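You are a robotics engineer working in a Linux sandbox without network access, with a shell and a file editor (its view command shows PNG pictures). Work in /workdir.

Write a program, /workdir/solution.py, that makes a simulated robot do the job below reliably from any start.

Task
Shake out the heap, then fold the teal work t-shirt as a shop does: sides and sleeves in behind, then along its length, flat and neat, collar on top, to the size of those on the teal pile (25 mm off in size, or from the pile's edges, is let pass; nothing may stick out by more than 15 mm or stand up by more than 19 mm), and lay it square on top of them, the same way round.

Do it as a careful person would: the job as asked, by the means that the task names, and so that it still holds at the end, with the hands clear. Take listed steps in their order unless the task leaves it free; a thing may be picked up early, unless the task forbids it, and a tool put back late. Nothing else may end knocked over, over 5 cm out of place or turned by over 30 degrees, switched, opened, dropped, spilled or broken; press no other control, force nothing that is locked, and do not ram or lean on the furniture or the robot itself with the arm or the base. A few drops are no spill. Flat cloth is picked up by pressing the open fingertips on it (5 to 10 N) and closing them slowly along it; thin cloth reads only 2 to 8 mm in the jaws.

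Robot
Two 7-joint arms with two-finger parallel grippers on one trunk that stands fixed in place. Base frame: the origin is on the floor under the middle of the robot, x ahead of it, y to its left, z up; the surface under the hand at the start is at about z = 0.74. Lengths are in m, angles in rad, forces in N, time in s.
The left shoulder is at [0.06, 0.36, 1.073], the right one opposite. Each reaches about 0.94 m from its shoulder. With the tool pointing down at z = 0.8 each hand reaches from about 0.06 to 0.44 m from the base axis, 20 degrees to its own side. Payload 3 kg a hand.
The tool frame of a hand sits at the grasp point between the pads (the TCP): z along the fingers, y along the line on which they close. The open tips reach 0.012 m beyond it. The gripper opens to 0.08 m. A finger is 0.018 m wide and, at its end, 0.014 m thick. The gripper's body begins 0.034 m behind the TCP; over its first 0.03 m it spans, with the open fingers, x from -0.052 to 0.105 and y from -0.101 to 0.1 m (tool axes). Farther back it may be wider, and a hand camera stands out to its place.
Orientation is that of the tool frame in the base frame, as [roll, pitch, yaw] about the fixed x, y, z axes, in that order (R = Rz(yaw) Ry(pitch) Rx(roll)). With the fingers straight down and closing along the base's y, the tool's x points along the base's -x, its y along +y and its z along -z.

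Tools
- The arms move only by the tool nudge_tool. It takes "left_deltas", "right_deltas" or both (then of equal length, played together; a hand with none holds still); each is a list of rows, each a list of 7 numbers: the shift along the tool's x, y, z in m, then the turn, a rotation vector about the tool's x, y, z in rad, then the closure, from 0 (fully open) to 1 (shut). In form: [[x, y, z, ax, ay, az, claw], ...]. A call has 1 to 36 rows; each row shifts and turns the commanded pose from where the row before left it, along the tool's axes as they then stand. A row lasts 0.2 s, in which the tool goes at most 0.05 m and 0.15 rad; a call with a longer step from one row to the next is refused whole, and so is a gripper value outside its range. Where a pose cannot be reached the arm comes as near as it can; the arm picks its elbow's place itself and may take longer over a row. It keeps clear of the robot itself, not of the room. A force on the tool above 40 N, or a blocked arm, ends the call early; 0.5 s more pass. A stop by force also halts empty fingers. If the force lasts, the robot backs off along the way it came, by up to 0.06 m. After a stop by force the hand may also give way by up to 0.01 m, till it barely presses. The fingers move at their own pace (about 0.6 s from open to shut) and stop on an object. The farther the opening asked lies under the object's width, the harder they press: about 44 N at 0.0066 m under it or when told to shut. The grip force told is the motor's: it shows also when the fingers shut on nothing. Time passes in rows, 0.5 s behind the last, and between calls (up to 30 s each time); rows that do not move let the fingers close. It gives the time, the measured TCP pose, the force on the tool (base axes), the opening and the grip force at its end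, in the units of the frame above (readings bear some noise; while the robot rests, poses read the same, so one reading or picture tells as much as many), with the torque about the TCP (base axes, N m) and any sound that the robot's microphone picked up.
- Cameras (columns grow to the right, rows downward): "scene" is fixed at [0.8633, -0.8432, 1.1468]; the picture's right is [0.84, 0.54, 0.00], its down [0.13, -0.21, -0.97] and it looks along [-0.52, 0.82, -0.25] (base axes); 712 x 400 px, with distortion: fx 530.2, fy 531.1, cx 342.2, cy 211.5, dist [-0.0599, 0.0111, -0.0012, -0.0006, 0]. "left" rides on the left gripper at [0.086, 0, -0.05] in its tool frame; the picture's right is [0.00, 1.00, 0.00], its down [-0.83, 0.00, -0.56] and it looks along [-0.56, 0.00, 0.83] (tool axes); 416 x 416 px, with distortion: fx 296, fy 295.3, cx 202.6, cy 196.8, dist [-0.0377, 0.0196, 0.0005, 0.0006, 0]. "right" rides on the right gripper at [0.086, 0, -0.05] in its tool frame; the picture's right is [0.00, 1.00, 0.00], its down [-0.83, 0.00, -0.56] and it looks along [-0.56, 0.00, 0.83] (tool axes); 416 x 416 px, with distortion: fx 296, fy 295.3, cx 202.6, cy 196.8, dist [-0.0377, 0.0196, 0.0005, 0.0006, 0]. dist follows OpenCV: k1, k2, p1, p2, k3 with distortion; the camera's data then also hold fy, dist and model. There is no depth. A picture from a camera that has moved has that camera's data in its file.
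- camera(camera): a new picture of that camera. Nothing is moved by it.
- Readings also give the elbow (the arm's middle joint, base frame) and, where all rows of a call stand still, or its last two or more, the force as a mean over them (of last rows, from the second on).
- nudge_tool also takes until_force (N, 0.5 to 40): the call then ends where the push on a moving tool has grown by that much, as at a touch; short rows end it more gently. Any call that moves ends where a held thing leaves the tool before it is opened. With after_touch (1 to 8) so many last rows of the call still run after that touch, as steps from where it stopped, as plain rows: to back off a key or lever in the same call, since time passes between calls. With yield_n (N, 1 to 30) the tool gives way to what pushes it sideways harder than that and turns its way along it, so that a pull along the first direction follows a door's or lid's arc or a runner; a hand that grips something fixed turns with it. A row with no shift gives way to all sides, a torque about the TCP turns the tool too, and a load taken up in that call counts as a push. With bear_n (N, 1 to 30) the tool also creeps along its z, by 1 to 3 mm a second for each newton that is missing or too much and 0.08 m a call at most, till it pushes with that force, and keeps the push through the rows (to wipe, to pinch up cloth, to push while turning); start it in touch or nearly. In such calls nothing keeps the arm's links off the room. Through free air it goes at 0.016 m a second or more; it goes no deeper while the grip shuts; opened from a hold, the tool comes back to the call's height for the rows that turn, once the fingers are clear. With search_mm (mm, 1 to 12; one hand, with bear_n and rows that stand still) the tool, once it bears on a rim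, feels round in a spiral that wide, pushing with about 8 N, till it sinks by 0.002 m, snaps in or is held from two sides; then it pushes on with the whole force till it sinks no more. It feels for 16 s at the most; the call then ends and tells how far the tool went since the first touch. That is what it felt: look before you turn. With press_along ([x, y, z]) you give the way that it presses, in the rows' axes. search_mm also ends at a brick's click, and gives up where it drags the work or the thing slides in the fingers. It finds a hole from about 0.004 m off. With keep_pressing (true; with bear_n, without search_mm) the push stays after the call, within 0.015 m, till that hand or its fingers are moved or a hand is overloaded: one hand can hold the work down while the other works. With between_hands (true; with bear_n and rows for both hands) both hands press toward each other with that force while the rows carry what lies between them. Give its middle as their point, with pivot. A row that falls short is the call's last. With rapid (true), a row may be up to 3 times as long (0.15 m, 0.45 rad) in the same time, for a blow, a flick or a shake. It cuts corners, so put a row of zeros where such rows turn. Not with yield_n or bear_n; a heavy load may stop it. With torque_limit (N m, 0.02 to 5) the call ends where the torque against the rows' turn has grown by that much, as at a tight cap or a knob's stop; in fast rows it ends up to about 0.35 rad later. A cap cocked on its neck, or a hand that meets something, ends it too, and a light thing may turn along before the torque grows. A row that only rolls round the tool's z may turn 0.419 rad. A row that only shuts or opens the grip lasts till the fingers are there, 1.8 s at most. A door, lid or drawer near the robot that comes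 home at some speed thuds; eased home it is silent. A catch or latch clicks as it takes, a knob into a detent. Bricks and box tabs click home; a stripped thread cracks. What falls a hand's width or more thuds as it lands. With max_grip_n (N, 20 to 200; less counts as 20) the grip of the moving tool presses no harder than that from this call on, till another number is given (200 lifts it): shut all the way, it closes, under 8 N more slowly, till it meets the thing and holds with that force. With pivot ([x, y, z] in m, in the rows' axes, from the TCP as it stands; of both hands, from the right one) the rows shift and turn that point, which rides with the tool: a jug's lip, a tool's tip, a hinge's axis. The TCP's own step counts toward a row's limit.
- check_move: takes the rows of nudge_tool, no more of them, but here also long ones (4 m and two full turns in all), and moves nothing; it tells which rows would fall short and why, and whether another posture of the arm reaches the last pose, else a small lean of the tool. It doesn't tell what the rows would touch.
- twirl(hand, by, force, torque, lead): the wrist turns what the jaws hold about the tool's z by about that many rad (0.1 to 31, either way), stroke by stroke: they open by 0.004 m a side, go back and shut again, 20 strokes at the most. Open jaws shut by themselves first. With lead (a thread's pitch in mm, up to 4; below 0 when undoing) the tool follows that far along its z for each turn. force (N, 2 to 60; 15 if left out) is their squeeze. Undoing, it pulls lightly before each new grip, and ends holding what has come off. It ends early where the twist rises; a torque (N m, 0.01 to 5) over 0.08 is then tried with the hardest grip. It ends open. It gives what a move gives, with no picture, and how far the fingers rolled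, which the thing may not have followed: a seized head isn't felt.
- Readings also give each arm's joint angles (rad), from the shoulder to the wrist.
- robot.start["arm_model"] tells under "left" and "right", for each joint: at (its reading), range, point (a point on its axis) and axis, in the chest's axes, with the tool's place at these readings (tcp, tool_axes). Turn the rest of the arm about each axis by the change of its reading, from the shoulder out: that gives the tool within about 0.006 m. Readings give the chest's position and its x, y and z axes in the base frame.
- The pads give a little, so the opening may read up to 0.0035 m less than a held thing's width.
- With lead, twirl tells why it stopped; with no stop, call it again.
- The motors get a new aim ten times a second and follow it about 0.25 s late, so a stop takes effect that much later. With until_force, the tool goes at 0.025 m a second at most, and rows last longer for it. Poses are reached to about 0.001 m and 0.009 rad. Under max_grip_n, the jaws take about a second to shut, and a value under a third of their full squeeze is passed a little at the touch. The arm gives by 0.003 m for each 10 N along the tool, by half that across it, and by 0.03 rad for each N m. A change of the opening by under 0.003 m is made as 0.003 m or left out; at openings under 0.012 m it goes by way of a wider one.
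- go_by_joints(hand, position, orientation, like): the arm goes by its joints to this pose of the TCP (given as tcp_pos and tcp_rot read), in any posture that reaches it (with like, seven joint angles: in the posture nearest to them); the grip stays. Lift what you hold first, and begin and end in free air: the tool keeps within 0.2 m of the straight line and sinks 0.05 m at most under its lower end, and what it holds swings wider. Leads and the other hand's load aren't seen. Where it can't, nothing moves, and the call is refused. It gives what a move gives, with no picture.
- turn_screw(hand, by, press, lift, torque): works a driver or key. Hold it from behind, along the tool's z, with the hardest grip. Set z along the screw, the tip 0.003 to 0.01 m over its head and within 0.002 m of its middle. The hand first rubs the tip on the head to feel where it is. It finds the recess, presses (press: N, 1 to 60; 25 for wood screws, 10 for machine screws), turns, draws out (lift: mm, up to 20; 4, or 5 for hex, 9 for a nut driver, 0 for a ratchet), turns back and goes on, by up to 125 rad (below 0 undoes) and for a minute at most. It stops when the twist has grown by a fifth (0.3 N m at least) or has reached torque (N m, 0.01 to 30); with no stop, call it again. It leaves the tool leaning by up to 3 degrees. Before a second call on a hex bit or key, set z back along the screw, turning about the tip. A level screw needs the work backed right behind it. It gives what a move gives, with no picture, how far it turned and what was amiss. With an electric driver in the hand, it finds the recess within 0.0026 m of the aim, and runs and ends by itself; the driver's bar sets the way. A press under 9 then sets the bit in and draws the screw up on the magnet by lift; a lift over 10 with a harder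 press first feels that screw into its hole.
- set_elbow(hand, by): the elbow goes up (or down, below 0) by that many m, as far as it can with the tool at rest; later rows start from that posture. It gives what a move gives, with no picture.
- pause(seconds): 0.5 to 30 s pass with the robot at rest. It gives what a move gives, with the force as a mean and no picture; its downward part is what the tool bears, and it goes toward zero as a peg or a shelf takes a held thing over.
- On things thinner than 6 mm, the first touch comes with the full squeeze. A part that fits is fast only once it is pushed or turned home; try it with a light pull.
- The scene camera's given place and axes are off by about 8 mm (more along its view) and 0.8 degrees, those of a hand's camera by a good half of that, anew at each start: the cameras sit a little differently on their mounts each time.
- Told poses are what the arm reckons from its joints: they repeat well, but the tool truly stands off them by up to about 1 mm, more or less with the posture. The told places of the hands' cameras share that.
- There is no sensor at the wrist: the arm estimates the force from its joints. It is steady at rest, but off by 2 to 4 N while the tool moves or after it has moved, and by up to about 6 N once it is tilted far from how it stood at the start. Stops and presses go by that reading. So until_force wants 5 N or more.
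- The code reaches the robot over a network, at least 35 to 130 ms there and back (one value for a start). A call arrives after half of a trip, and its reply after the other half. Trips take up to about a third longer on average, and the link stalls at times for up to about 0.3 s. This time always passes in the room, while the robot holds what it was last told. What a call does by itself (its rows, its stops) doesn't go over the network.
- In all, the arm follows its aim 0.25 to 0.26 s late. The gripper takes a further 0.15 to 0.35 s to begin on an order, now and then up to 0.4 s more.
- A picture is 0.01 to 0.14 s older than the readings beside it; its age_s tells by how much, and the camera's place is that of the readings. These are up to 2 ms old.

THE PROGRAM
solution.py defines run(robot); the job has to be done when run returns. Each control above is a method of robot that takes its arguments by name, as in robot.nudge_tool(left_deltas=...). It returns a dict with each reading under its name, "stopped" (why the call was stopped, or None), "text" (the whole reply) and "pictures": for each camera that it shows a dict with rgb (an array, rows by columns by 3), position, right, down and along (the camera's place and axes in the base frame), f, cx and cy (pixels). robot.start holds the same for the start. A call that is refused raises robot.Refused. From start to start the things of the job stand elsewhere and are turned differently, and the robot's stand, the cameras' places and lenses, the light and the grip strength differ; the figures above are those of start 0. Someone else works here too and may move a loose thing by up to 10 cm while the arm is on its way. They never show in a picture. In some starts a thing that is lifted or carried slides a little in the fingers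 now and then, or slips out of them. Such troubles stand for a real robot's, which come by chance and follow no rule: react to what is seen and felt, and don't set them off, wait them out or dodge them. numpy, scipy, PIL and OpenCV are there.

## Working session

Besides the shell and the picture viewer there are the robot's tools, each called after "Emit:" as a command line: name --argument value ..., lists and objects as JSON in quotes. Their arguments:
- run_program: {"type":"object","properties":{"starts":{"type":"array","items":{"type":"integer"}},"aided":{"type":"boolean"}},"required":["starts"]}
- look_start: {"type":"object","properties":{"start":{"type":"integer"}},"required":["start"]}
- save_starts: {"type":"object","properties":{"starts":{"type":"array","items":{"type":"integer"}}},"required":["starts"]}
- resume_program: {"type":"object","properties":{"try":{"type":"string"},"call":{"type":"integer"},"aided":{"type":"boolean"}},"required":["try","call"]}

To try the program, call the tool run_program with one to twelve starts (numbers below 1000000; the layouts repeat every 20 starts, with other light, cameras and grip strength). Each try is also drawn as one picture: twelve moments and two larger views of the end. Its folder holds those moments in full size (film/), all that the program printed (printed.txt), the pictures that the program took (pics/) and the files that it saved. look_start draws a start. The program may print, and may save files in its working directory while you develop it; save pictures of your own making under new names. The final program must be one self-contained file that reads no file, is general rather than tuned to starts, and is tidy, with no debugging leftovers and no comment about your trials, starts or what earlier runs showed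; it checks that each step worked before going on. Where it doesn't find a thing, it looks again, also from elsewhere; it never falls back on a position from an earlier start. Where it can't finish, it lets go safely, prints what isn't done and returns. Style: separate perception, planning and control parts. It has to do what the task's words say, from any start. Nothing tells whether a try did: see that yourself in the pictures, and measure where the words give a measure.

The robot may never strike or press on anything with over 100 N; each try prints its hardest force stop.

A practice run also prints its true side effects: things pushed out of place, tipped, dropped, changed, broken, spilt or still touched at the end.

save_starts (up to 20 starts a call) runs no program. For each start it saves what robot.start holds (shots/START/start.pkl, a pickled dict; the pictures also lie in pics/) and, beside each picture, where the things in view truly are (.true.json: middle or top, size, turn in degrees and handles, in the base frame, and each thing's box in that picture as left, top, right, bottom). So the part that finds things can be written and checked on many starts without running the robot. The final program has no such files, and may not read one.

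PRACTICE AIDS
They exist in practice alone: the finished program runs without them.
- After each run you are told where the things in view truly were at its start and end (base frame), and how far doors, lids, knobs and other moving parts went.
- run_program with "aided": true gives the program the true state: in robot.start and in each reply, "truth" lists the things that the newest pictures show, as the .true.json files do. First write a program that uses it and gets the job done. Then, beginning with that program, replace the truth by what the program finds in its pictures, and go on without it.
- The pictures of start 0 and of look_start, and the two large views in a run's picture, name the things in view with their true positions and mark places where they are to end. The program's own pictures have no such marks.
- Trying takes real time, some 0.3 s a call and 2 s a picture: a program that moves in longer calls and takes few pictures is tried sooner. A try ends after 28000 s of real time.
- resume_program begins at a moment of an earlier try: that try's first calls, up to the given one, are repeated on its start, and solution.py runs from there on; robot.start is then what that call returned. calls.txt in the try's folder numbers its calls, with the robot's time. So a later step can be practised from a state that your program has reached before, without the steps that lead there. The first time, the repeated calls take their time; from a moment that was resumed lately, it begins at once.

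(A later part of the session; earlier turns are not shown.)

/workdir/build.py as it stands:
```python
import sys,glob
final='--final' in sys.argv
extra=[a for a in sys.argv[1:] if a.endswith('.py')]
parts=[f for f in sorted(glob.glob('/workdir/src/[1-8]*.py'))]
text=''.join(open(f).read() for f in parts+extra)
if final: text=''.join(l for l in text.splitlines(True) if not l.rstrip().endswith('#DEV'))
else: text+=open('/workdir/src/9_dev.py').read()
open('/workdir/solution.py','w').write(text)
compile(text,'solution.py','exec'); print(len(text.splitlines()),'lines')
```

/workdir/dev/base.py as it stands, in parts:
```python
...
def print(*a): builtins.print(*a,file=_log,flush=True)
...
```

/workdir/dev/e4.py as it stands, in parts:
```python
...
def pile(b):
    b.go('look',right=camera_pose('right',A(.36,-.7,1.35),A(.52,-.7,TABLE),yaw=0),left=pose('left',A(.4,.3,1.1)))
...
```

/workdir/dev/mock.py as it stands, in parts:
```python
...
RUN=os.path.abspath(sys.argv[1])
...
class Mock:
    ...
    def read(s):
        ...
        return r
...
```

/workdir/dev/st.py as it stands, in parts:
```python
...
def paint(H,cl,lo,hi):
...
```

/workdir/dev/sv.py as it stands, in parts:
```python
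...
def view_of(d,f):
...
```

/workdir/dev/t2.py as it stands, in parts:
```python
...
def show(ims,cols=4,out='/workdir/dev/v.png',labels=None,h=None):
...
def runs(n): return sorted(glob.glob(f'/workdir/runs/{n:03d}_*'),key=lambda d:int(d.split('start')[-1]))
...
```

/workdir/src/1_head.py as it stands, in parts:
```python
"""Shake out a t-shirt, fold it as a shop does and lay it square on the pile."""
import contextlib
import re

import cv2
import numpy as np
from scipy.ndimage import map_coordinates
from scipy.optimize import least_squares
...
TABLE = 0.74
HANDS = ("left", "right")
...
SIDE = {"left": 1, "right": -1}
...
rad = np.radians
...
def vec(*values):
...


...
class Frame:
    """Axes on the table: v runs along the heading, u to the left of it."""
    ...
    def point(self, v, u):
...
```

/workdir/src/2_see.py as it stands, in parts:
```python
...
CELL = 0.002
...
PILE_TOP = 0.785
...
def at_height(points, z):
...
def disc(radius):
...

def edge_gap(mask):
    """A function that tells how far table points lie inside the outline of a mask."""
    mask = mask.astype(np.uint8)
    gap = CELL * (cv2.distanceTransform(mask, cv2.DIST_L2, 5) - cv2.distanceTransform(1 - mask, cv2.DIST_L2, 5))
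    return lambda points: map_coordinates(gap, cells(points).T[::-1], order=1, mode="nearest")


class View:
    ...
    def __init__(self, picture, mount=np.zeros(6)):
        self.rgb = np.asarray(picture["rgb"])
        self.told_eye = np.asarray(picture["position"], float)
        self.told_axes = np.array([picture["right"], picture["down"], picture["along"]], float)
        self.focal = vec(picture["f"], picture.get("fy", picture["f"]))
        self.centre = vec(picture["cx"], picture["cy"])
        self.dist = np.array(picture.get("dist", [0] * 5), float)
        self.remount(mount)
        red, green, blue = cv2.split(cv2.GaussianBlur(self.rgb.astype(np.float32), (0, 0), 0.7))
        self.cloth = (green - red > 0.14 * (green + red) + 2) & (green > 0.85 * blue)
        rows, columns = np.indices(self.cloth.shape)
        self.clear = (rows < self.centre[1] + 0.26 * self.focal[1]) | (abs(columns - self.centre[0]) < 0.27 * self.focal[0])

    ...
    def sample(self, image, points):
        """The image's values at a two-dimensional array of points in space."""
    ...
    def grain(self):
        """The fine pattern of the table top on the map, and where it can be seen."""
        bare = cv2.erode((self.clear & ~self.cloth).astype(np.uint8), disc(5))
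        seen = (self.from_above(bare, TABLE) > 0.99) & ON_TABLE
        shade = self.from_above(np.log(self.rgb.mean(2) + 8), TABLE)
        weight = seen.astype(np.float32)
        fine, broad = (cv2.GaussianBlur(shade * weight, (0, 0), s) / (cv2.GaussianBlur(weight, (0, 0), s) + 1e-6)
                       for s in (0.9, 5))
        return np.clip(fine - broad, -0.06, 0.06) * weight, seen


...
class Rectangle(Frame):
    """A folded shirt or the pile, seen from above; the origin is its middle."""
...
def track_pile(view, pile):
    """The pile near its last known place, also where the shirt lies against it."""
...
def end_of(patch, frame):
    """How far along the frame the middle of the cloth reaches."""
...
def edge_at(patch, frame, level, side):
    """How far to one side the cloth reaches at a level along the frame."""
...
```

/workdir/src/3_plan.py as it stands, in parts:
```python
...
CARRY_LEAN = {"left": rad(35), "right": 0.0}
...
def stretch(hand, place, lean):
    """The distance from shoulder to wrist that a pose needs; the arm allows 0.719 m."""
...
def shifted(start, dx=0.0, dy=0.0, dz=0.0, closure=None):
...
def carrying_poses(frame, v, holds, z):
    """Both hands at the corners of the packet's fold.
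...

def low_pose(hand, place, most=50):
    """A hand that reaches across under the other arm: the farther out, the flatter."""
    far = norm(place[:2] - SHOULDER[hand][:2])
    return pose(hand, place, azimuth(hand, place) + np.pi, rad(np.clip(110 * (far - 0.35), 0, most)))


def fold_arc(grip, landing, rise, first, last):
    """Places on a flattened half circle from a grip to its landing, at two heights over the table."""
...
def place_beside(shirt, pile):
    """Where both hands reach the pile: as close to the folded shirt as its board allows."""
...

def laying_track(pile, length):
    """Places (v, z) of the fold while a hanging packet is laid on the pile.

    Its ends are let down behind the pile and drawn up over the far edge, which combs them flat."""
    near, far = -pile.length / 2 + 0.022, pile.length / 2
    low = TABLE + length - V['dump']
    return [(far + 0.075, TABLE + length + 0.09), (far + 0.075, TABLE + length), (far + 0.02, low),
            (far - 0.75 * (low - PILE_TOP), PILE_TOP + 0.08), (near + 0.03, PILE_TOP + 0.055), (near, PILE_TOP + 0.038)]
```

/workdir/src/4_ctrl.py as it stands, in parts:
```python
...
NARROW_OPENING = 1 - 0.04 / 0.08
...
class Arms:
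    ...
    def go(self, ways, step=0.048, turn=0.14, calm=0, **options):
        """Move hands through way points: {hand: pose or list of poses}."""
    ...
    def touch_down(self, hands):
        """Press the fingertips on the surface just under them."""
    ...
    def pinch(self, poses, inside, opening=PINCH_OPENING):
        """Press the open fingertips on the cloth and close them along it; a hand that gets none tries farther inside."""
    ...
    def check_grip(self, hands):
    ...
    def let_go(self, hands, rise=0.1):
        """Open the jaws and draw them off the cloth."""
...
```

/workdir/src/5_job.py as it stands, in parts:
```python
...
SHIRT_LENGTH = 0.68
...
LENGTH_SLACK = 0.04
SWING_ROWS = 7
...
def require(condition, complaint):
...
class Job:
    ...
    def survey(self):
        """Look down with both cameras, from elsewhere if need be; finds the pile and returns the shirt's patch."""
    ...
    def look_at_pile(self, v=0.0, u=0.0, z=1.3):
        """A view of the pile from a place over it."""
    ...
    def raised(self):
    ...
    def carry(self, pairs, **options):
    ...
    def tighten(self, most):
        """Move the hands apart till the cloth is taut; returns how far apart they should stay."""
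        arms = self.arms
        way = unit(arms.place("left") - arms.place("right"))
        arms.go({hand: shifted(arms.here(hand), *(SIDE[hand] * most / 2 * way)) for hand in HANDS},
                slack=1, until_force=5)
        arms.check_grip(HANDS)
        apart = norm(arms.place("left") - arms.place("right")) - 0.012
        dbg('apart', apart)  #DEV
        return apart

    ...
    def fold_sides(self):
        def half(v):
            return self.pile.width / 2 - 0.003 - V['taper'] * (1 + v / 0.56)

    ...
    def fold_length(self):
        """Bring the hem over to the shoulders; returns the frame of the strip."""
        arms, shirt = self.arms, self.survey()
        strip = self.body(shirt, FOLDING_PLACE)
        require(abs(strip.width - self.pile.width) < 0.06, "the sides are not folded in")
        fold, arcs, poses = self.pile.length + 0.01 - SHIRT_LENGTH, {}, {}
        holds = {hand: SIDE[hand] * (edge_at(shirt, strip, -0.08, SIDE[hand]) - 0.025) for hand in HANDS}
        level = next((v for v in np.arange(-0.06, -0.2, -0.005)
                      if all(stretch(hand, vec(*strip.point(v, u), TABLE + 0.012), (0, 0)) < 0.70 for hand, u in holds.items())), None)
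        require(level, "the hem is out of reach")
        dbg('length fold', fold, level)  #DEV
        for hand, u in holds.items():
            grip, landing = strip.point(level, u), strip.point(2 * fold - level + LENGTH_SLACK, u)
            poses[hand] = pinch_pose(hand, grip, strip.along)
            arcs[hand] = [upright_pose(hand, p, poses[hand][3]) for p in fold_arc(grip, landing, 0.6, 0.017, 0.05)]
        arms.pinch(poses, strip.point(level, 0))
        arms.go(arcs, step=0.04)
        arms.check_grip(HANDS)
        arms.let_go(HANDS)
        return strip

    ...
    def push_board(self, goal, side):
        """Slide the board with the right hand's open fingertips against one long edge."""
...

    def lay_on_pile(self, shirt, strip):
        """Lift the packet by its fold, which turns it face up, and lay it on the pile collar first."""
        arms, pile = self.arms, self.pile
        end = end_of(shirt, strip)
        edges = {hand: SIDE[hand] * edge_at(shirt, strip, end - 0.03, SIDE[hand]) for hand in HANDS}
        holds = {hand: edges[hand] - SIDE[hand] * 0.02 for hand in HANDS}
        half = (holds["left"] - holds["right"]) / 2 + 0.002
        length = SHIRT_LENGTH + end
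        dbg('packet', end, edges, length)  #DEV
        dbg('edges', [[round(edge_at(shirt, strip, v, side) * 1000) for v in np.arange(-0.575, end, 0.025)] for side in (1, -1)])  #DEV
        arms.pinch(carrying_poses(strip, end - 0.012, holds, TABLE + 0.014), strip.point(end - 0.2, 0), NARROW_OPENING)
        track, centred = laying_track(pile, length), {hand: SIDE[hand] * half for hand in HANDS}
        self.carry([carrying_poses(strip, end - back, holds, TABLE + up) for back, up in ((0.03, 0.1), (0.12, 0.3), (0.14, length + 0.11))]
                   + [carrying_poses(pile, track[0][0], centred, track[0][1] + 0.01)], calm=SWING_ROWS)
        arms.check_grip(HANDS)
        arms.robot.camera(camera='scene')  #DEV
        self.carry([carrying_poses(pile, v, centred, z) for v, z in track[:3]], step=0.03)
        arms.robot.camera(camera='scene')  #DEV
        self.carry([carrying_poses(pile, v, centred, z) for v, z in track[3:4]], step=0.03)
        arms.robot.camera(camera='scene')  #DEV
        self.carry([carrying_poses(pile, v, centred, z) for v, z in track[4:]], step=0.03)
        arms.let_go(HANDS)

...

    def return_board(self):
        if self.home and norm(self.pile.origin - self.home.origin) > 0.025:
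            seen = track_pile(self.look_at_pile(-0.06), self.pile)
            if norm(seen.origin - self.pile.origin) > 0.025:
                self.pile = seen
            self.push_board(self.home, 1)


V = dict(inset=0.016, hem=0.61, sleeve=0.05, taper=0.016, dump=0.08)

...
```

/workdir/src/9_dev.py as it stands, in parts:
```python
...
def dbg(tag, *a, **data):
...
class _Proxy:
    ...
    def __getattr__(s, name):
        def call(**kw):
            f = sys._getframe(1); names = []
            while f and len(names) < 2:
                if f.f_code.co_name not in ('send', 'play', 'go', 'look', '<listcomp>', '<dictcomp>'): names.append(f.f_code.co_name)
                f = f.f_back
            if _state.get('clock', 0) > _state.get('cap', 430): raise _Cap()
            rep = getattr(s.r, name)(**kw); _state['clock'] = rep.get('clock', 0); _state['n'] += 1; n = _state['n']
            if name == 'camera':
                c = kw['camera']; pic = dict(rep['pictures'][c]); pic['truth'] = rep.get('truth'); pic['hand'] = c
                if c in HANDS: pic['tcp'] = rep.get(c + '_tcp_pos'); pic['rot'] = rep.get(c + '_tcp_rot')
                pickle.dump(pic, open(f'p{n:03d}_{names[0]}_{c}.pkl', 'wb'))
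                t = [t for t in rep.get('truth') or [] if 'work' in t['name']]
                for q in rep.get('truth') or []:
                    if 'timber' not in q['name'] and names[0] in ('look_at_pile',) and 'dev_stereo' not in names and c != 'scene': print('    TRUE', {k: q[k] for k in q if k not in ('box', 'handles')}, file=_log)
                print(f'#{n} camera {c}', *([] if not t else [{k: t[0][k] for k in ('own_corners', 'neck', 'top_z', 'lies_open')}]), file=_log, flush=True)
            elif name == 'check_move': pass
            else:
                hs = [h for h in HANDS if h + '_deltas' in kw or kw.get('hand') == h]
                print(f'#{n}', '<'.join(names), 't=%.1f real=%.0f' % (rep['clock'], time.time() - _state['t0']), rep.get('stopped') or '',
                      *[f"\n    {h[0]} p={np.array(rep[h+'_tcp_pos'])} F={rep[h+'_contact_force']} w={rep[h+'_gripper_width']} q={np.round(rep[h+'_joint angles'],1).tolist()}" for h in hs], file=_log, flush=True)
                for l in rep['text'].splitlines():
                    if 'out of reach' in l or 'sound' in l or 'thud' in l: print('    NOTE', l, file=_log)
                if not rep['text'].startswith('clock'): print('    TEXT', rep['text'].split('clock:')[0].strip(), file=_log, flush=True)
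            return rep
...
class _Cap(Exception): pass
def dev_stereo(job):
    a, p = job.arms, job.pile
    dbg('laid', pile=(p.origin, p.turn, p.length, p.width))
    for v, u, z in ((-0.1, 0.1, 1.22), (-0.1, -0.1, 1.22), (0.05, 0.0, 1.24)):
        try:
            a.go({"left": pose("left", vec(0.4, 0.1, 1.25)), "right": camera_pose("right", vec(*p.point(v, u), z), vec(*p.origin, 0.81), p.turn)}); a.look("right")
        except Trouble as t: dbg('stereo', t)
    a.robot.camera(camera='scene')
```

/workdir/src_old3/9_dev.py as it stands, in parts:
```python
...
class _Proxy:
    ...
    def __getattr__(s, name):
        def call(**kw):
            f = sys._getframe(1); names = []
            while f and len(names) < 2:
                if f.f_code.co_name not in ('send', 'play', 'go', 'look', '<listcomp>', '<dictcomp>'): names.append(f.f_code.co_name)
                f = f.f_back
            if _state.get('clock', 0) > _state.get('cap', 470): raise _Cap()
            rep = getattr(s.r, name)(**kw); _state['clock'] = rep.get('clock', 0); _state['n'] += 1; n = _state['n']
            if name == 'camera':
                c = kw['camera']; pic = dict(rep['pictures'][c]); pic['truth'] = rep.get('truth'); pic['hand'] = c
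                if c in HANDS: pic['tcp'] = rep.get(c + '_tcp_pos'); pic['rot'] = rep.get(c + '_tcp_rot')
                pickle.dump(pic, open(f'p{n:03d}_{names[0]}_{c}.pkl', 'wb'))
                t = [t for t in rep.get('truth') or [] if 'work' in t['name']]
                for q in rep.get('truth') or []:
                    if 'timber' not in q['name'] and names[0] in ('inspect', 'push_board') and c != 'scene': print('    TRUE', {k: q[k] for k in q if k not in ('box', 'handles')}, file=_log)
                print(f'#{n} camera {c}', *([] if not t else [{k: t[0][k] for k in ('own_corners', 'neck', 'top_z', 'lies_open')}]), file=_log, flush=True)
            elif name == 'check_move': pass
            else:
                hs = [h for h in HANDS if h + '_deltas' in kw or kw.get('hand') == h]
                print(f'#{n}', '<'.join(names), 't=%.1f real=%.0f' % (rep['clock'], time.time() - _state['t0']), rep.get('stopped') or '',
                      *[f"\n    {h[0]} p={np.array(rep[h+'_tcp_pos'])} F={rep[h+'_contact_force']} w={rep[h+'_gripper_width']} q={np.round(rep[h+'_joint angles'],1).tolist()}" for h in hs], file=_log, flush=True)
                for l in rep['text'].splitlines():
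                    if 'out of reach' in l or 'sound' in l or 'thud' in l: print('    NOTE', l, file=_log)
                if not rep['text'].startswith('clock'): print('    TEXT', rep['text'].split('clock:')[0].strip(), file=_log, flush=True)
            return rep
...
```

```bash
cd /workdir; cat > /tmp/a.py <<'E'
exec(open('/workdir/dev/t2.py').read())
for o,t in (((0.894,-0.072),6.3),((0.886,-0.058),9.7),((0.895,-0.071),6.8),((0.91,-0.08),5)):
    f=Frame(o,rad(t))
    for hand in HANDS:
        out=[]
        for lean in (0,15,25,35):
            for lim in (0.70,0.712):
                u=SIDE[hand]*0.11
                out.append(next(round(v,3) for v in np.arange(0,-0.3,-0.005) if stretch(hand,vec(*f.point(v,u),TABLE+.012),-SIDE[hand]*rad(lean)*f.across)<lim))
        print(o,t,hand,out)
E
python3 /tmp/a.py
```

```text
(0.894, -0.072) 6.3 left [np.float64(-0.12), np.float64(-0.11), np.float64(-0.095), np.float64(-0.08), np.float64(-0.085), np.float64(-0.07), np.float64(-0.075), np.float64(-0.06)]
(0.894, -0.072) 6.3 right [np.float64(-0.09), np.float64(-0.075), np.float64(-0.085), np.float64(-0.075), np.float64(-0.085), np.float64(-0.075), np.float64(-0.09), np.float64(-0.08)]
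(0.886, -0.058) 9.7 left [np.float64(-0.105), np.float64(-0.09), np.float64(-0.075), np.float64(-0.06), np.float64(-0.06), np.float64(-0.045), np.float64(-0.05), np.float64(-0.035)]
(0.886, -0.058) 9.7 right [np.float64(-0.09), np.float64(-0.08), np.float64(-0.09), np.float64(-0.075), np.float64(-0.09), np.float64(-0.08), np.float64(-0.1), np.float64(-0.085)]
(0.895, -0.071) 6.8 left [np.float64(-0.12), np.float64(-0.11), np.float64(-0.095), np.float64(-0.08), np.float64(-0.08), np.float64(-0.07), np.float64(-0.075), np.float64(-0.06)]
(0.895, -0.071) 6.8 right [np.float64(-0.09), np.float64(-0.08), np.float64(-0.09), np.float64(-0.075), np.float64(-0.09), np.float64(-0.08), np.float64(-0.095), np.float64(-0.08)]
(0.91, -0.08) 5 left [np.float64(-0.145), np.float64(-0.13), np.float64(-0.12), np.float64(-0.105), np.float64(-0.105), np.float64(-0.09), np.float64(-0.1), np.float64(-0.085)]
(0.91, -0.08) 5 right [np.float64(-0.1), np.float64(-0.09), np.float64(-0.095), np.float64(-0.085), np.float64(-0.1), np.float64(-0.085), np.float64(-0.1), np.float64(-0.09)]
```

```bash
cd /workdir; cp -r src src_old4; python3 - <<'E'
import re
p='src/2_see.py'; s=open(p).read()
s=s.replace('''def edge_gap(mask):''','''def blur(image, sigma):
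    return cv2.GaussianBlur(image.astype(np.float32), (0, 0), sigma)


def edge_gap(mask):''')
s=s.replace("cv2.split(cv2.GaussianBlur(self.rgb.astype(np.float32), (0, 0), 0.7))","cv2.split(blur(self.rgb, 0.7))")
s=s.replace('''        weight = seen.astype(np.float32)
        fine, broad = (cv2.GaussianBlur(shade * weight, (0, 0), s) / (cv2.GaussianBlur(weight, (0, 0), s) + 1e-6)
                       for s in (0.9, 5))
        return np.clip(fine - broad, -0.06, 0.06) * weight, seen''','''        fine, broad = (blur(shade * seen, sigma) / (blur(seen, sigma) + 1e-6) for sigma in (0.9, 5))
        return np.clip(fine - broad, -0.06, 0.06) * seen, seen''')
s+='''

def smoothest(costs):
    """The level of each cell that costs least when steps between neighbours cost as well."""
    total, steps = np.zeros_like(costs), -0.05 * abs(np.arange(-12, 13))[:, None]
    for axis in (1, 2):
        for way in (1, -1):
            lines = np.moveaxis(costs, axis, 0)[::way].copy()
            for before, line in zip(lines, lines[1:]):
                line += np.minimum(grey_erosion(before, structure=steps, mode="nearest") - before.min(0), 0.9)
            total += np.moveaxis(lines[::way], 0, axis)
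    return total.argmin(0)


class Relief:
    """What lies on the pile: its height is where several views agree on the weave."""

    def __init__(self, views, pile):
        self.v, self.u = np.meshgrid(np.arange(-0.25, 0.25, CELL), np.arange(-0.21, 0.21, CELL), indexing="ij")
        places, levels = pile.point(self.v, self.u), PILE_TOP + np.arange(-0.02, 0.08, 0.001)
        shades, costs = [blur(np.log(view.rgb.mean(2) + 6), 0.6) for view in views], []
        for z in levels:
            weaves = [view.sample(shade, at_height(places, z)) for view, shade in zip(views, shades)]
            weaves = [weave - blur(weave, 5) for weave in weaves]
            weaves = [weave / np.sqrt(blur(weave ** 2, 4) + 1e-5) for weave in weaves]
            costs.append(-np.mean([blur(a * b, 4) for a, b in itertools.combinations(weaves, 2)], 0))
        z = cv2.medianBlur(levels[smoothest(np.array(costs))].astype(np.float32), 5)
        cloth = np.all([view.sample(view.cloth, np.dstack([places, z])) > 0.5 for view in views], 0)
        self.cloth = cv2.morphologyEx(cloth.astype(np.uint8), cv2.MORPH_OPEN, disc(4)) > 0
        self.height = z - PILE_TOP
        self.raised = cv2.morphologyEx((cloth & (self.height > 0.009)).astype(np.uint8), cv2.MORPH_OPEN, disc(4)) > 0
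'''
open(p,'w').write(s)
p='src/1_head.py'; s=open(p).read()
s=s.replace("import contextlib\n","import contextlib\nimport itertools\n").replace("import map_coordinates","import grey_erosion, map_coordinates")
open(p,'w').write(s)
E
cat > dev/r4.py <<'E'
exec(open('/workdir/dev/st.py').read().split("if __name__=='__main__':\n    n=int(sys.argv[1]); ims=[];lab=[]")[0])
import time
n=int(sys.argv[1]); ims=[];lab=[]
for d in runs(n):
    if sys.argv[2:] and sid(d) not in sys.argv[2:]: continue
    R=sorted(glob.glob(d+'/p*_dev_stereo_right.pkl'))[-3:]
    if not R: continue
    p=Rectangle(*pk(d+'/d*_laid.pkl')[-1]['pile']); t=time.time(); r=Relief([view_of(d,f) for f in R],p); t=time.time()-t
    lv=np.arange(-.15,.141,.04)
    print(sid(d),round(t,1),'L',[int(1000*r.u[r.raised&(abs(r.v-l)<.01)].max(initial=0)) for l in lv],'R',[int(1000*r.u[r.raised&(abs(r.v-l)<.01)].min(initial=0)) for l in lv],
      'near',[int(1000*r.v[r.raised&(abs(r.u-l)<.01)].min(initial=0)) for l in (-.1,0,.1)],'far',int(1000*r.v[r.cloth].max()),'h',np.round(1000*np.percentile(r.height[r.raised],[50,99.5,100])))
    im=paint(r.height,r.cloth,0,.05); im[r.cloth&~r.raised]//=2
    im=cv2.resize(im,None,fx=1.2,fy=1.2); px=lambda v,u:(int((u+.21)*600),int((v+.25)*600)); cv2.rectangle(im,px(-p.length/2,-p.width/2),px(p.length/2,p.width/2),(255,255,255),1); ims.append(im); lab.append(sid(d))
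show(ims,6,labels=lab)
E
python3 dev/r4.py 31
```

```text
41 1.5 L [126, 128, 130, 132, 140, 144, 144, 152] R [-119, -123, -125, -129, -133, -139, -143, -151] near [-159, -173, -173] far 196 h [26. 40. 43.]
42 1.5 L [134, 132, 132, 136, 136, 142, 144, 148] R [-131, -135, -137, -139, -141, -145, -141, -141] near [-161, -173, -155] far 182 h [26. 44. 77.]
45 1.5 L [122, 128, 126, 134, 142, 150, 154, 152] R [-121, -133, -145, -147, -119, -147, -155, -153] near [-157, -157, -171] far 208 h [26. 54. 54.]
46 1.5 L [132, 136, 142, 148, 156, 162, 168, 168] R [-133, -135, -137, -135, -135, -137, -139, -139] near [-171, -173, -171] far 194 h [21. 34. 57.]
47 1.4 L [132, 134, 138, 144, 152, 160, 166, 170] R [-129, -125, -127, -135, -135, -137, -141, -137] near [-171, -175, -169] far 182 h [25. 38. 41.]
49 1.4 L [122, 132, 142, 156, 164, 170, 180, 188] R [-129, -135, -139, -143, -145, -149, -155, -161] near [-167, -171, -161] far 184 h [25. 40. 40.]
50 1.5 L [126, 130, 132, 134, 138, 144, 146, 150] R [-127, -131, -133, -133, -137, -137, -137, -139] near [-163, -177, -157] far 180 h [27. 62. 71.]
51 1.4 L [126, 132, 138, 146, 152, 158, 168, 162] R [-127, -127, -119, -119, -123, -131, -131, -127] near [-171, -173, -171] far 182 h [29. 38. 39.]
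53 1.4 L [126, 128, 132, 136, 144, 148, 152, 158] R [-125, -127, -133, -137, -139, -143, -145, -147] near [-173, -169, -157] far 184 h [25. 42. 44.]
55 1.4 L [120, 122, 120, 120, 116, 126, 124, 82] R [-129, -151, -147, -155, -171, -193, -193, -183] near [-155, -113, -147] far 248 h [30. 73. 75.]
58 1.5 L [124, 126, 130, 136, 140, 144, 146, 152] R [-123, -125, -133, -141, -145, -155, -157, -155] near [-175, -175, -167] far 172 h [29. 52. 76.]
59 1.5 L [124, 120, 124, 126, 132, 138, 140, 138] R [-123, -127, -129, -133, -135, -139, -143, -145] near [-177, -179, -165] far 184 h [26. 73. 76.]
```

View /workdir/dev/v.png

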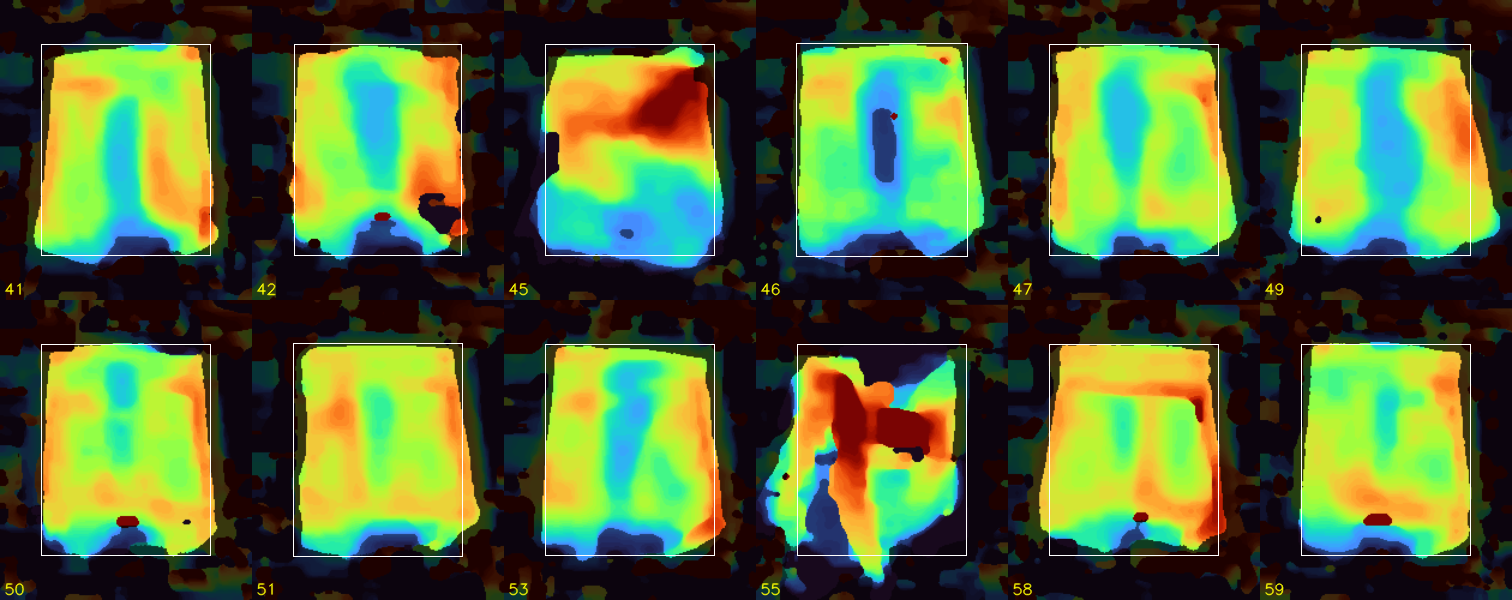

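```bash
cd /workdir; python3 - <<'E'
p='src/2_see.py'; s=open(p).read()
s=s.replace('''        z = cv2.medianBlur(levels[smoothest(np.array(costs))].astype(np.float32), 5)
''','''        fine, broad = (levels[cv2.medianBlur(smoothest(np.array(costs)).astype(np.uint8), size)] for size in (5, 25))
        z = np.where(abs(fine - broad) < 0.018, fine, broad)
''')
s=s.replace('''        fine, broad = (levels[cv2.medianBlur(smoothest(np.array(costs)).astype(np.uint8), size)] for size in (5, 25))
''','''        best = smoothest(np.array(costs)).astype(np.uint8)
        fine, broad = levels[cv2.medianBlur(best, 5)], levels[cv2.medianBlur(best, 25)]
''')
open(p,'w').write(s)

p='src/3_plan.py'; s=open(p).read()
a=s.index('def laying_track')
s=s[:a]+'''def laying_track(pile, length):
    """Places (v, u, z) of the fold while a hanging packet is laid on the pile.

    Its ends are let down behind the pile and drawn up over the far edge, which combs them flat."""
    near, far = -pile.length / 2 + 0.022, pile.length / 2
    low = TABLE + length - V['dump']
    track = [(far + 0.075, TABLE + length + 0.09), (far + 0.075, TABLE + length), (far + 0.02, low),
             (far - 0.75 * (low - PILE_TOP), PILE_TOP + 0.08), (near + 0.03, PILE_TOP + 0.055), (near, PILE_TOP + 0.038)]
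    return [(v, V['veer'] * (near - v) / pile.length, z) for v, z in track]
'''
open(p,'w').write(s)

p='src/5_job.py'; s=open(p).read()
a=s.index("        fold, arcs, poses = self.pile.length"); b=s.index("        arms.check_grip(HANDS)\n        arms.let_go(HANDS)\n        return strip")
s=s[:a]+'''        fold = self.pile.length + 0.01 - SHIRT_LENGTH
        holds = {hand: SIDE[hand] * (edge_at(shirt, strip, -0.08, SIDE[hand]) - 0.025) for hand in HANDS}
        level = farthest_pinch(strip, holds)
        require(level, "the hem is out of reach")
        dbg('length fold', fold, level)  #DEV
        arms.pinch(carrying_poses(strip, level, holds, TABLE + 0.012), strip.point(level, 0))
        arc = fold_arc(vec(level, 0), vec(2 * fold - level + LENGTH_SLACK, 0), 0.6, 0.017, 0.05)
        self.carry([carrying_poses(strip, v, holds, z) for v, _, z in arc], step=0.04)
'''+s[b:]
a=s.index("    def lay_on_pile"); b=s.index("    def return_board")
s=s[:a]+'''    def lay_on_pile(self, holds, length, lift):
        """Raise the packet that the hands hold by its fold and lay it on the pile collar first."""
        arms, pile, half = self.arms, self.pile, (holds["left"] - holds["right"]) / 2 + 0.002
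        track = [carrying_poses(pile, v, {hand: u + SIDE[hand] * half for hand in HANDS}, z) for v, u, z in laying_track(pile, length)]
        self.carry(lift + track[:1], calm=SWING_ROWS)
        arms.check_grip(HANDS)
        self.carry(track[1:], step=0.03)
        arms.check_grip(HANDS)
        arms.let_go(HANDS)

    def turn_onto_pile(self, shirt, strip):
        """Lifted by its fold and laid the other way, the packet comes to lie face up."""
        end = end_of(shirt, strip)
        holds = {hand: SIDE[hand] * (edge_at(shirt, strip, end - 0.03, SIDE[hand]) - 0.02) for hand in HANDS}
        length = SHIRT_LENGTH + end
        dbg('packet', end, holds, length)  #DEV
        dbg('edges', [[round(edge_at(shirt, strip, v, side) * 1000) for v in np.arange(-0.575, end, 0.025)] for side in (1, -1)])  #DEV
        self.arms.pinch(carrying_poses(strip, end - 0.012, holds, TABLE + 0.014), strip.point(end - 0.2, 0), NARROW_OPENING)
        self.lay_on_pile(holds, length, [carrying_poses(strip, end - back, holds, TABLE + up)
                                         for back, up in ((0.03, 0.1), (0.12, 0.3), (0.14, length + 0.11))])
        return length

    def lay_again(self, relief, length):
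        pile, end = self.pile, relief.near_end()
        holds = {hand: SIDE[hand] * (relief.edge(end + 0.03, SIDE[hand]) - 0.02) for hand in HANDS}
        self.carry([carrying_poses(pile, end + 0.012, holds, 1.0)])
        self.arms.pinch(carrying_poses(pile, end + 0.012, holds, PILE_TOP + 0.017), pile.origin, NARROW_OPENING)
        self.lay_on_pile(holds, length, [carrying_poses(pile, end + on, holds, PILE_TOP + up)
                                         for on, up in ((0.03, 0.1), (0.12, 0.3), (0.2, length + 0.06))])

    def pat(self):
        arms, pile = self.arms, self.pile
        holds = {hand: SIDE[hand] * (pile.width / 2 - 0.02) for hand in HANDS}
        self.carry([carrying_poses(pile, -0.1, holds, 1.0)])
        for v in (-0.115, -0.07, 0.04, 0.085):
            poses = carrying_poses(pile, v, holds, PILE_TOP + 0.04)
            arms.go({hand: [shifted(p, dz=0.035, closure=0), shifted(p, closure=0)] for hand, p in poses.items()})
            arms.touch_down(HANDS)
            arms.go({hand: shifted(p, dz=0.035) for hand, p in poses.items()})
        self.carry([self.raised()])

    def inspect(self):
        """The relief of what lies on the pile."""
        relief = Relief([self.look_at_pile(v, u, z) for v, u, z in ((-0.1, 0.1, 1.22), (-0.1, -0.1, 1.22), (0.05, 0, 1.24))], self.pile)
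        dbg('laid', [round(1000 * relief.edge(v, s)) for s in (1, -1) for v in (-0.14, 0, 0.12)], relief.near_end(), 1000 * np.percentile(relief.height[relief.raised], [50, 99.5, 100]), pile=(self.pile.origin, self.pile.turn, self.pile.length, self.pile.width))  #DEV
        return relief

    def stack(self, strip):
        shirt = self.survey()
        self.home = self.pile
        self.push_board(place_beside(shirt, self.pile), -1)
        length = self.turn_onto_pile(self.survey(), strip)
        self.inspect()
        self.pat()
        self.lay_again(self.inspect(), length)
        self.inspect()
        self.return_board()
        self.pile = track_pile(self.look_at_pile(-0.06), self.pile)

'''+s[b:]
s=s.replace("taper=0.016, dump=0.08)","taper=0.004, dump=0.15, veer=0.012, half=0.003)")
s=s.replace("self.pile.width / 2 - 0.003 - V['taper']","self.pile.width / 2 - V['half'] - V['taper']")
open(p,'w').write(s)

p='src/3_plan.py'; s=open(p).read()
s=s.replace('''def low_pose(''','''def farthest_pinch(strip, holds):
    """The level nearest to the hem at which both hands can pinch the strip's edges; None if too far from it."""
    for v in np.arange(-0.05, -0.12, -0.005):
        if all(stretch(hand, vec(*strip.point(v, u), TABLE + 0.012), -SIDE[hand] * CARRY_LEAN[hand] * strip.across) < 0.70
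               for hand, u in holds.items()):
            return v
    return None


def low_pose(''')
open(p,'w').write(s)

p='src/2_see.py'; s=open(p).read()
s+='''
    def edge(self, level, side):
        return float((side * self.u[self.raised & (abs(self.v - level) < 0.01)]).max(initial=0))

    def near_end(self):
        return float(np.median([self.v[self.raised & (abs(self.u - u) < 0.01)].min(initial=0) for u in np.linspace(-0.1, 0.1, 9)]))
'''
open(p,'w').write(s)
p='src/9_dev.py'; s=open(p).read()
s=s[:s.index('def dev_stereo')].replace("if 'timber' not in q['name'] and names[0] in ('look_at_pile',) and 'dev_stereo' not in names and c != 'scene'","if 'timber' not in q['name'] and names[0] in ('look_at_pile',) and 'inspect' not in names and c != 'scene'").replace("_state.get('cap', 430)","_state.get('cap', 470)").replace("p{n:03d}_{names[0]}_{c}","p{n:03d}_{names[1] if names[0] == 'look_at_pile' else names[0]}_{c}".replace("'look_at_pile'",'"look_at_pile"'))
open(p,'w').write(s)
E
cat > dev/v32.py <<'E'
def vary(rng):
    V['sleeve'] = 0.05
    V['taper'] = [-0.008, 0.006][rng.integers(2)]
    V['half'] = 0.008 if V['taper'] < 0 else 0.002
    V['dump'] = [0.15, 0.2][rng.integers(2)]
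E
python3 build.py dev/v32.py; cat dev/mock.py; python3 dev/r4.py 31
```

```text
1272 lines
# mock.py RUNDIR: dry run of solution.py on stored pictures, with kinematics
import sys,os,glob,pickle,tempfile
RUN=os.path.abspath(sys.argv[1])
exec(open('/workdir/dev/ik.py').read())
class Refused(Exception): pass
class Mock:
    Refused=Refused
    def __init__(s):
        s.q={h:np.array(AM[h]['at'],float) for h in HANDS}; s.p={};s.R={};s.c={h:0 for h in HANDS}; s.t=0; s.F={h:0 for h in HANDS}
        for h in HANDS: s.p[h],s.R[h]=fk(h,s.q[h])[:2]
        s.used={}; s.start=dict(s.read(),pictures={})
    def read(s):
        r=dict(clock=s.t,text='clock: ',stopped=None)
        for h in HANDS: r.update({h+'_tcp_pos':list(s.p[h]),h+'_tcp_rot':list(Rotation.from_matrix(s.R[h]).as_euler('xyz')),h+'_gripper_width':max(.004,.08*(1-s.c[h])),h+'_contact_force':[0,0,s.F[h]],h+'_joint angles':list(s.q[h])})
        return r
    def nudge_tool(s,left_deltas=None,right_deltas=None,**o):
        n=0
        for h,rows in (('left',left_deltas),('right',right_deltas)):
            if rows is None: continue
            assert 1<=len(rows)<=36 and n in (0,len(rows)); n=len(rows); worst=0
            for r in rows:
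                r=np.array(r); assert norm(r[:3])<=.05*(3 if o.get('rapid') else 1) and 0<=r[6]<=1
                s.p[h]=s.p[h]+s.R[h]@r[:3]; s.R[h]=s.R[h]@Rotation.from_rotvec(r[3:6]).as_matrix(); s.c[h]=r[6]
                y,l=yaw_and_lean(s.R[h]); s.q[h],e=ik(h,vec(*s.p[h],y,*l),s.q[h]); worst=max(worst,e)
            if worst>.004:
                f=sys._getframe(1); nm=[]
                while f and len(nm)<7: nm.append(f.f_code.co_name); f=f.f_back
                print('IK',h,round(worst,3),s.p[h],s.q[h],nm[3:])
            s.F[h]=7 if 'bear_n' in o else 0
        s.t+=.2*n+.6; return s.read()
    def go_by_joints(s,hand,position,orientation,like):
        y,l=yaw_and_lean(s.R[hand]); s.q[hand],e=ik(hand,vec(*s.p[hand],y,*l),like); s.t+=2; return s.read()
    def camera(s,camera):
        f=sys._getframe(1)
        while f.f_code.co_name in ('call','look','<listcomp>','<dictcomp>','camera'): f=f.f_back
        name=f.f_code.co_name; key=(name,camera)
        fs=sorted(glob.glob(f'{RUN}/p*_{name}_{camera}.pkl')) or sorted(glob.glob(f'{RUN}/p*_survey_right.pkl'))[:1]
        k=s.used.get(key,0); s.used[key]=k+1
        if name=='survey' and not glob.glob(f'{RUN}/p*look_at_pile*'): k=max(k-1,0)
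        return dict(s.read(),pictures={camera:pickle.load(open(fs[min(k,len(fs)-1)],'rb'))})
os.makedirs('/tmp/mock',exist_ok=True); os.chdir('/tmp/mock'); [os.remove(f) for f in glob.glob('*')]
G={}; exec(compile(open('/workdir/solution.py').read(),'solution.py','exec'),G); m=Mock(); G['run'](m); print('clock',m.t)
41 1.6 L [126, 128, 130, 132, 140, 144, 144, 152] R [-119, -123, -125, -129, -133, -139, -143, -151] near [-159, -173, -173] far 196 h [26. 40. 43.]
42 1.4 L [134, 132, 136, 138, 136, 142, 144, 148] R [-131, -135, -137, -139, -141, -145, -145, -141] near [-165, -173, -155] far 182 h [26. 43. 46.]
45 1.5 L [122, 128, 126, 134, 142, 150, 154, 152] R [-121, -133, -145, -149, -119, -143, -155, -153] near [-157, -157, -171] far 208 h [26. 54. 54.]
46 1.4 L [132, 136, 142, 148, 156, 162, 168, 168] R [-133, -135, -137, -135, -135, -137, -139, -139] near [-171, -173, -171] far 194 h [21. 34. 44.]
47 1.5 L [132, 134, 138, 144, 152, 160, 166, 170] R [-129, -127, -127, -135, -135, -137, -141, -137] near [-171, -175, -169] far 182 h [25. 38. 41.]
49 1.4 L [122, 132, 142, 156, 164, 170, 180, 188] R [-129, -135, -139, -143, -145, -149, -155, -161] near [-167, -171, -161] far 184 h [25. 40. 40.]
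50 1.5 L [126, 130, 132, 134, 138, 144, 146, 150] R [-127, -131, -133, -133, -137, -137, -137, -139] near [-171, -177, -161] far 180 h [27. 38. 39.]
51 1.6 L [126, 132, 138, 146, 152, 158, 168, 162] R [-127, -127, -119, -119, -123, -131, -131, -127] near [-171, -173, -171] far 182 h [29. 38. 39.]
53 1.5 L [126, 128, 132, 136, 144, 148, 152, 158] R [-125, -127, -133, -137, -139, -143, -145, -147] near [-173, -169, -157] far 184 h [25. 42. 44.]
55 1.5 L [120, 122, 120, 120, 120, 126, 124, 82] R [-129, -151, -147, -155, -171, -193, -193, -183] near [-155, -111, -147] far 248 h [30. 73. 75.]
58 1.5 L [124, 126, 130, 136, 140, 144, 146, 152] R [-123, -125, -133, -141, -145, -155, -157, -155] near [-175, -175, -167] far 172 h [29. 48. 53.]
59 1.6 L [124, 120, 124, 126, 132, 138, 140, 138] R [-123, -127, -129, -133, -135, -139, -143, -145] near [-177, -179, -165] far 184 h [26. 38. 38.]
```

```bash
cd /workdir; python3 - <<'E'
p='dev/mock.py'; s=open(p).read()
s=s.replace("name=f.f_code.co_name; key=(name,camera)","""name=f.f_code.co_name
        if name=='look_at_pile':
            f=f.f_back
            while f.f_code.co_name=='<listcomp>': f=f.f_back
            alt=f.f_code.co_name
            if alt=='inspect' and not glob.glob(f'{RUN}/p*_inspect_*'): alt='dev_stereo'
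            if glob.glob(f'{RUN}/p*_{alt}_{camera}.pkl'): name=alt
        key=(name,camera)""")
s=s.replace("        return dict(s.read(),pictures={camera","        if name in ('dev_stereo','inspect'): k%=len(fs)\n        return dict(s.read(),pictures={camera")
open(p,'w').write(s)
E
time python3 dev/mock.py runs/031_start42; grep "\*" /tmp/mock/log.txt | tail -22
```

```text
clock 314.59999999999997
  * hem? 0.437 0.990 0.011 0.000
  * grips {left: [-0.559, 0.265], right: [-0.028, 0.212]}
  * shirt [ 0.507 -0.742] -4.887 0.249
  * body [ 0.879 -0.009] 9.560 0.677 0.381
  * edges [[236, 255, 254, 243, 191, 192, 192, 191, 189, 190, 190, 183], [179, 176, 180, 184, 190, 191, 192, 192, 190, 187, 189, 189]]
  * grips {right: [-0.535, 0.238], left: [-0.028, 0.167]}
  * unwind right [-0.991, -0.225, 0.729, 1.485, 0.044, 2.089, -0.278]
  * shirt [ 0.506 -0.741] -5.582 0.170
  * body [ 0.886 -0.058] 9.720 0.676 0.269
  * edges [[136, 137, 135, 135, 137, 137, 137, 136, 134, 131, 124, 118], [128, 128, 129, 130, 136, 137, 139, 136, 132, 129, 127, 126]]
  * length fold -0.319 -0.090
  * unwind left [-1.810, -0.221, 2.218, 1.138, 0.467, 2.014, 0.576]
  * shirt [ 0.506 -0.741] -5.315 0.085
  * push [ 0.506 -0.741] -5.315 [ 0.48  -0.437] 9.000 [98.056, 99.000]
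  * unwind right [-1.070, -0.242, 0.786, 1.485, 0.061, 2.090, -0.298]
  * shirt [ 0.483 -0.434] 10.113 0.086
  * packet -0.316 {left: 0.121, right: -0.111} 0.364
  * edges [[139, 140, 140, 138, 138, 138, 139, 138, 139, 141, 139], [123, 125, 127, 129, 130, 131, 132, 132, 133, 131, 131]]
  * laid [134, 136, 146, 134, 142, 144] -0.170 [26. 43. 46.]
  * laid [134, 136, 146, 134, 142, 144] -0.170 [26. 43. 46.]
  * laid [134, 136, 146, 134, 142, 144] -0.170 [26. 43. 46.]
  * push [ 0.483 -0.434] 10.113 [ 0.506 -0.741] -5.315 [-84.015, -95.315]
real	0m12.431s
user	0m11.289s
sys	0m1.248s
```

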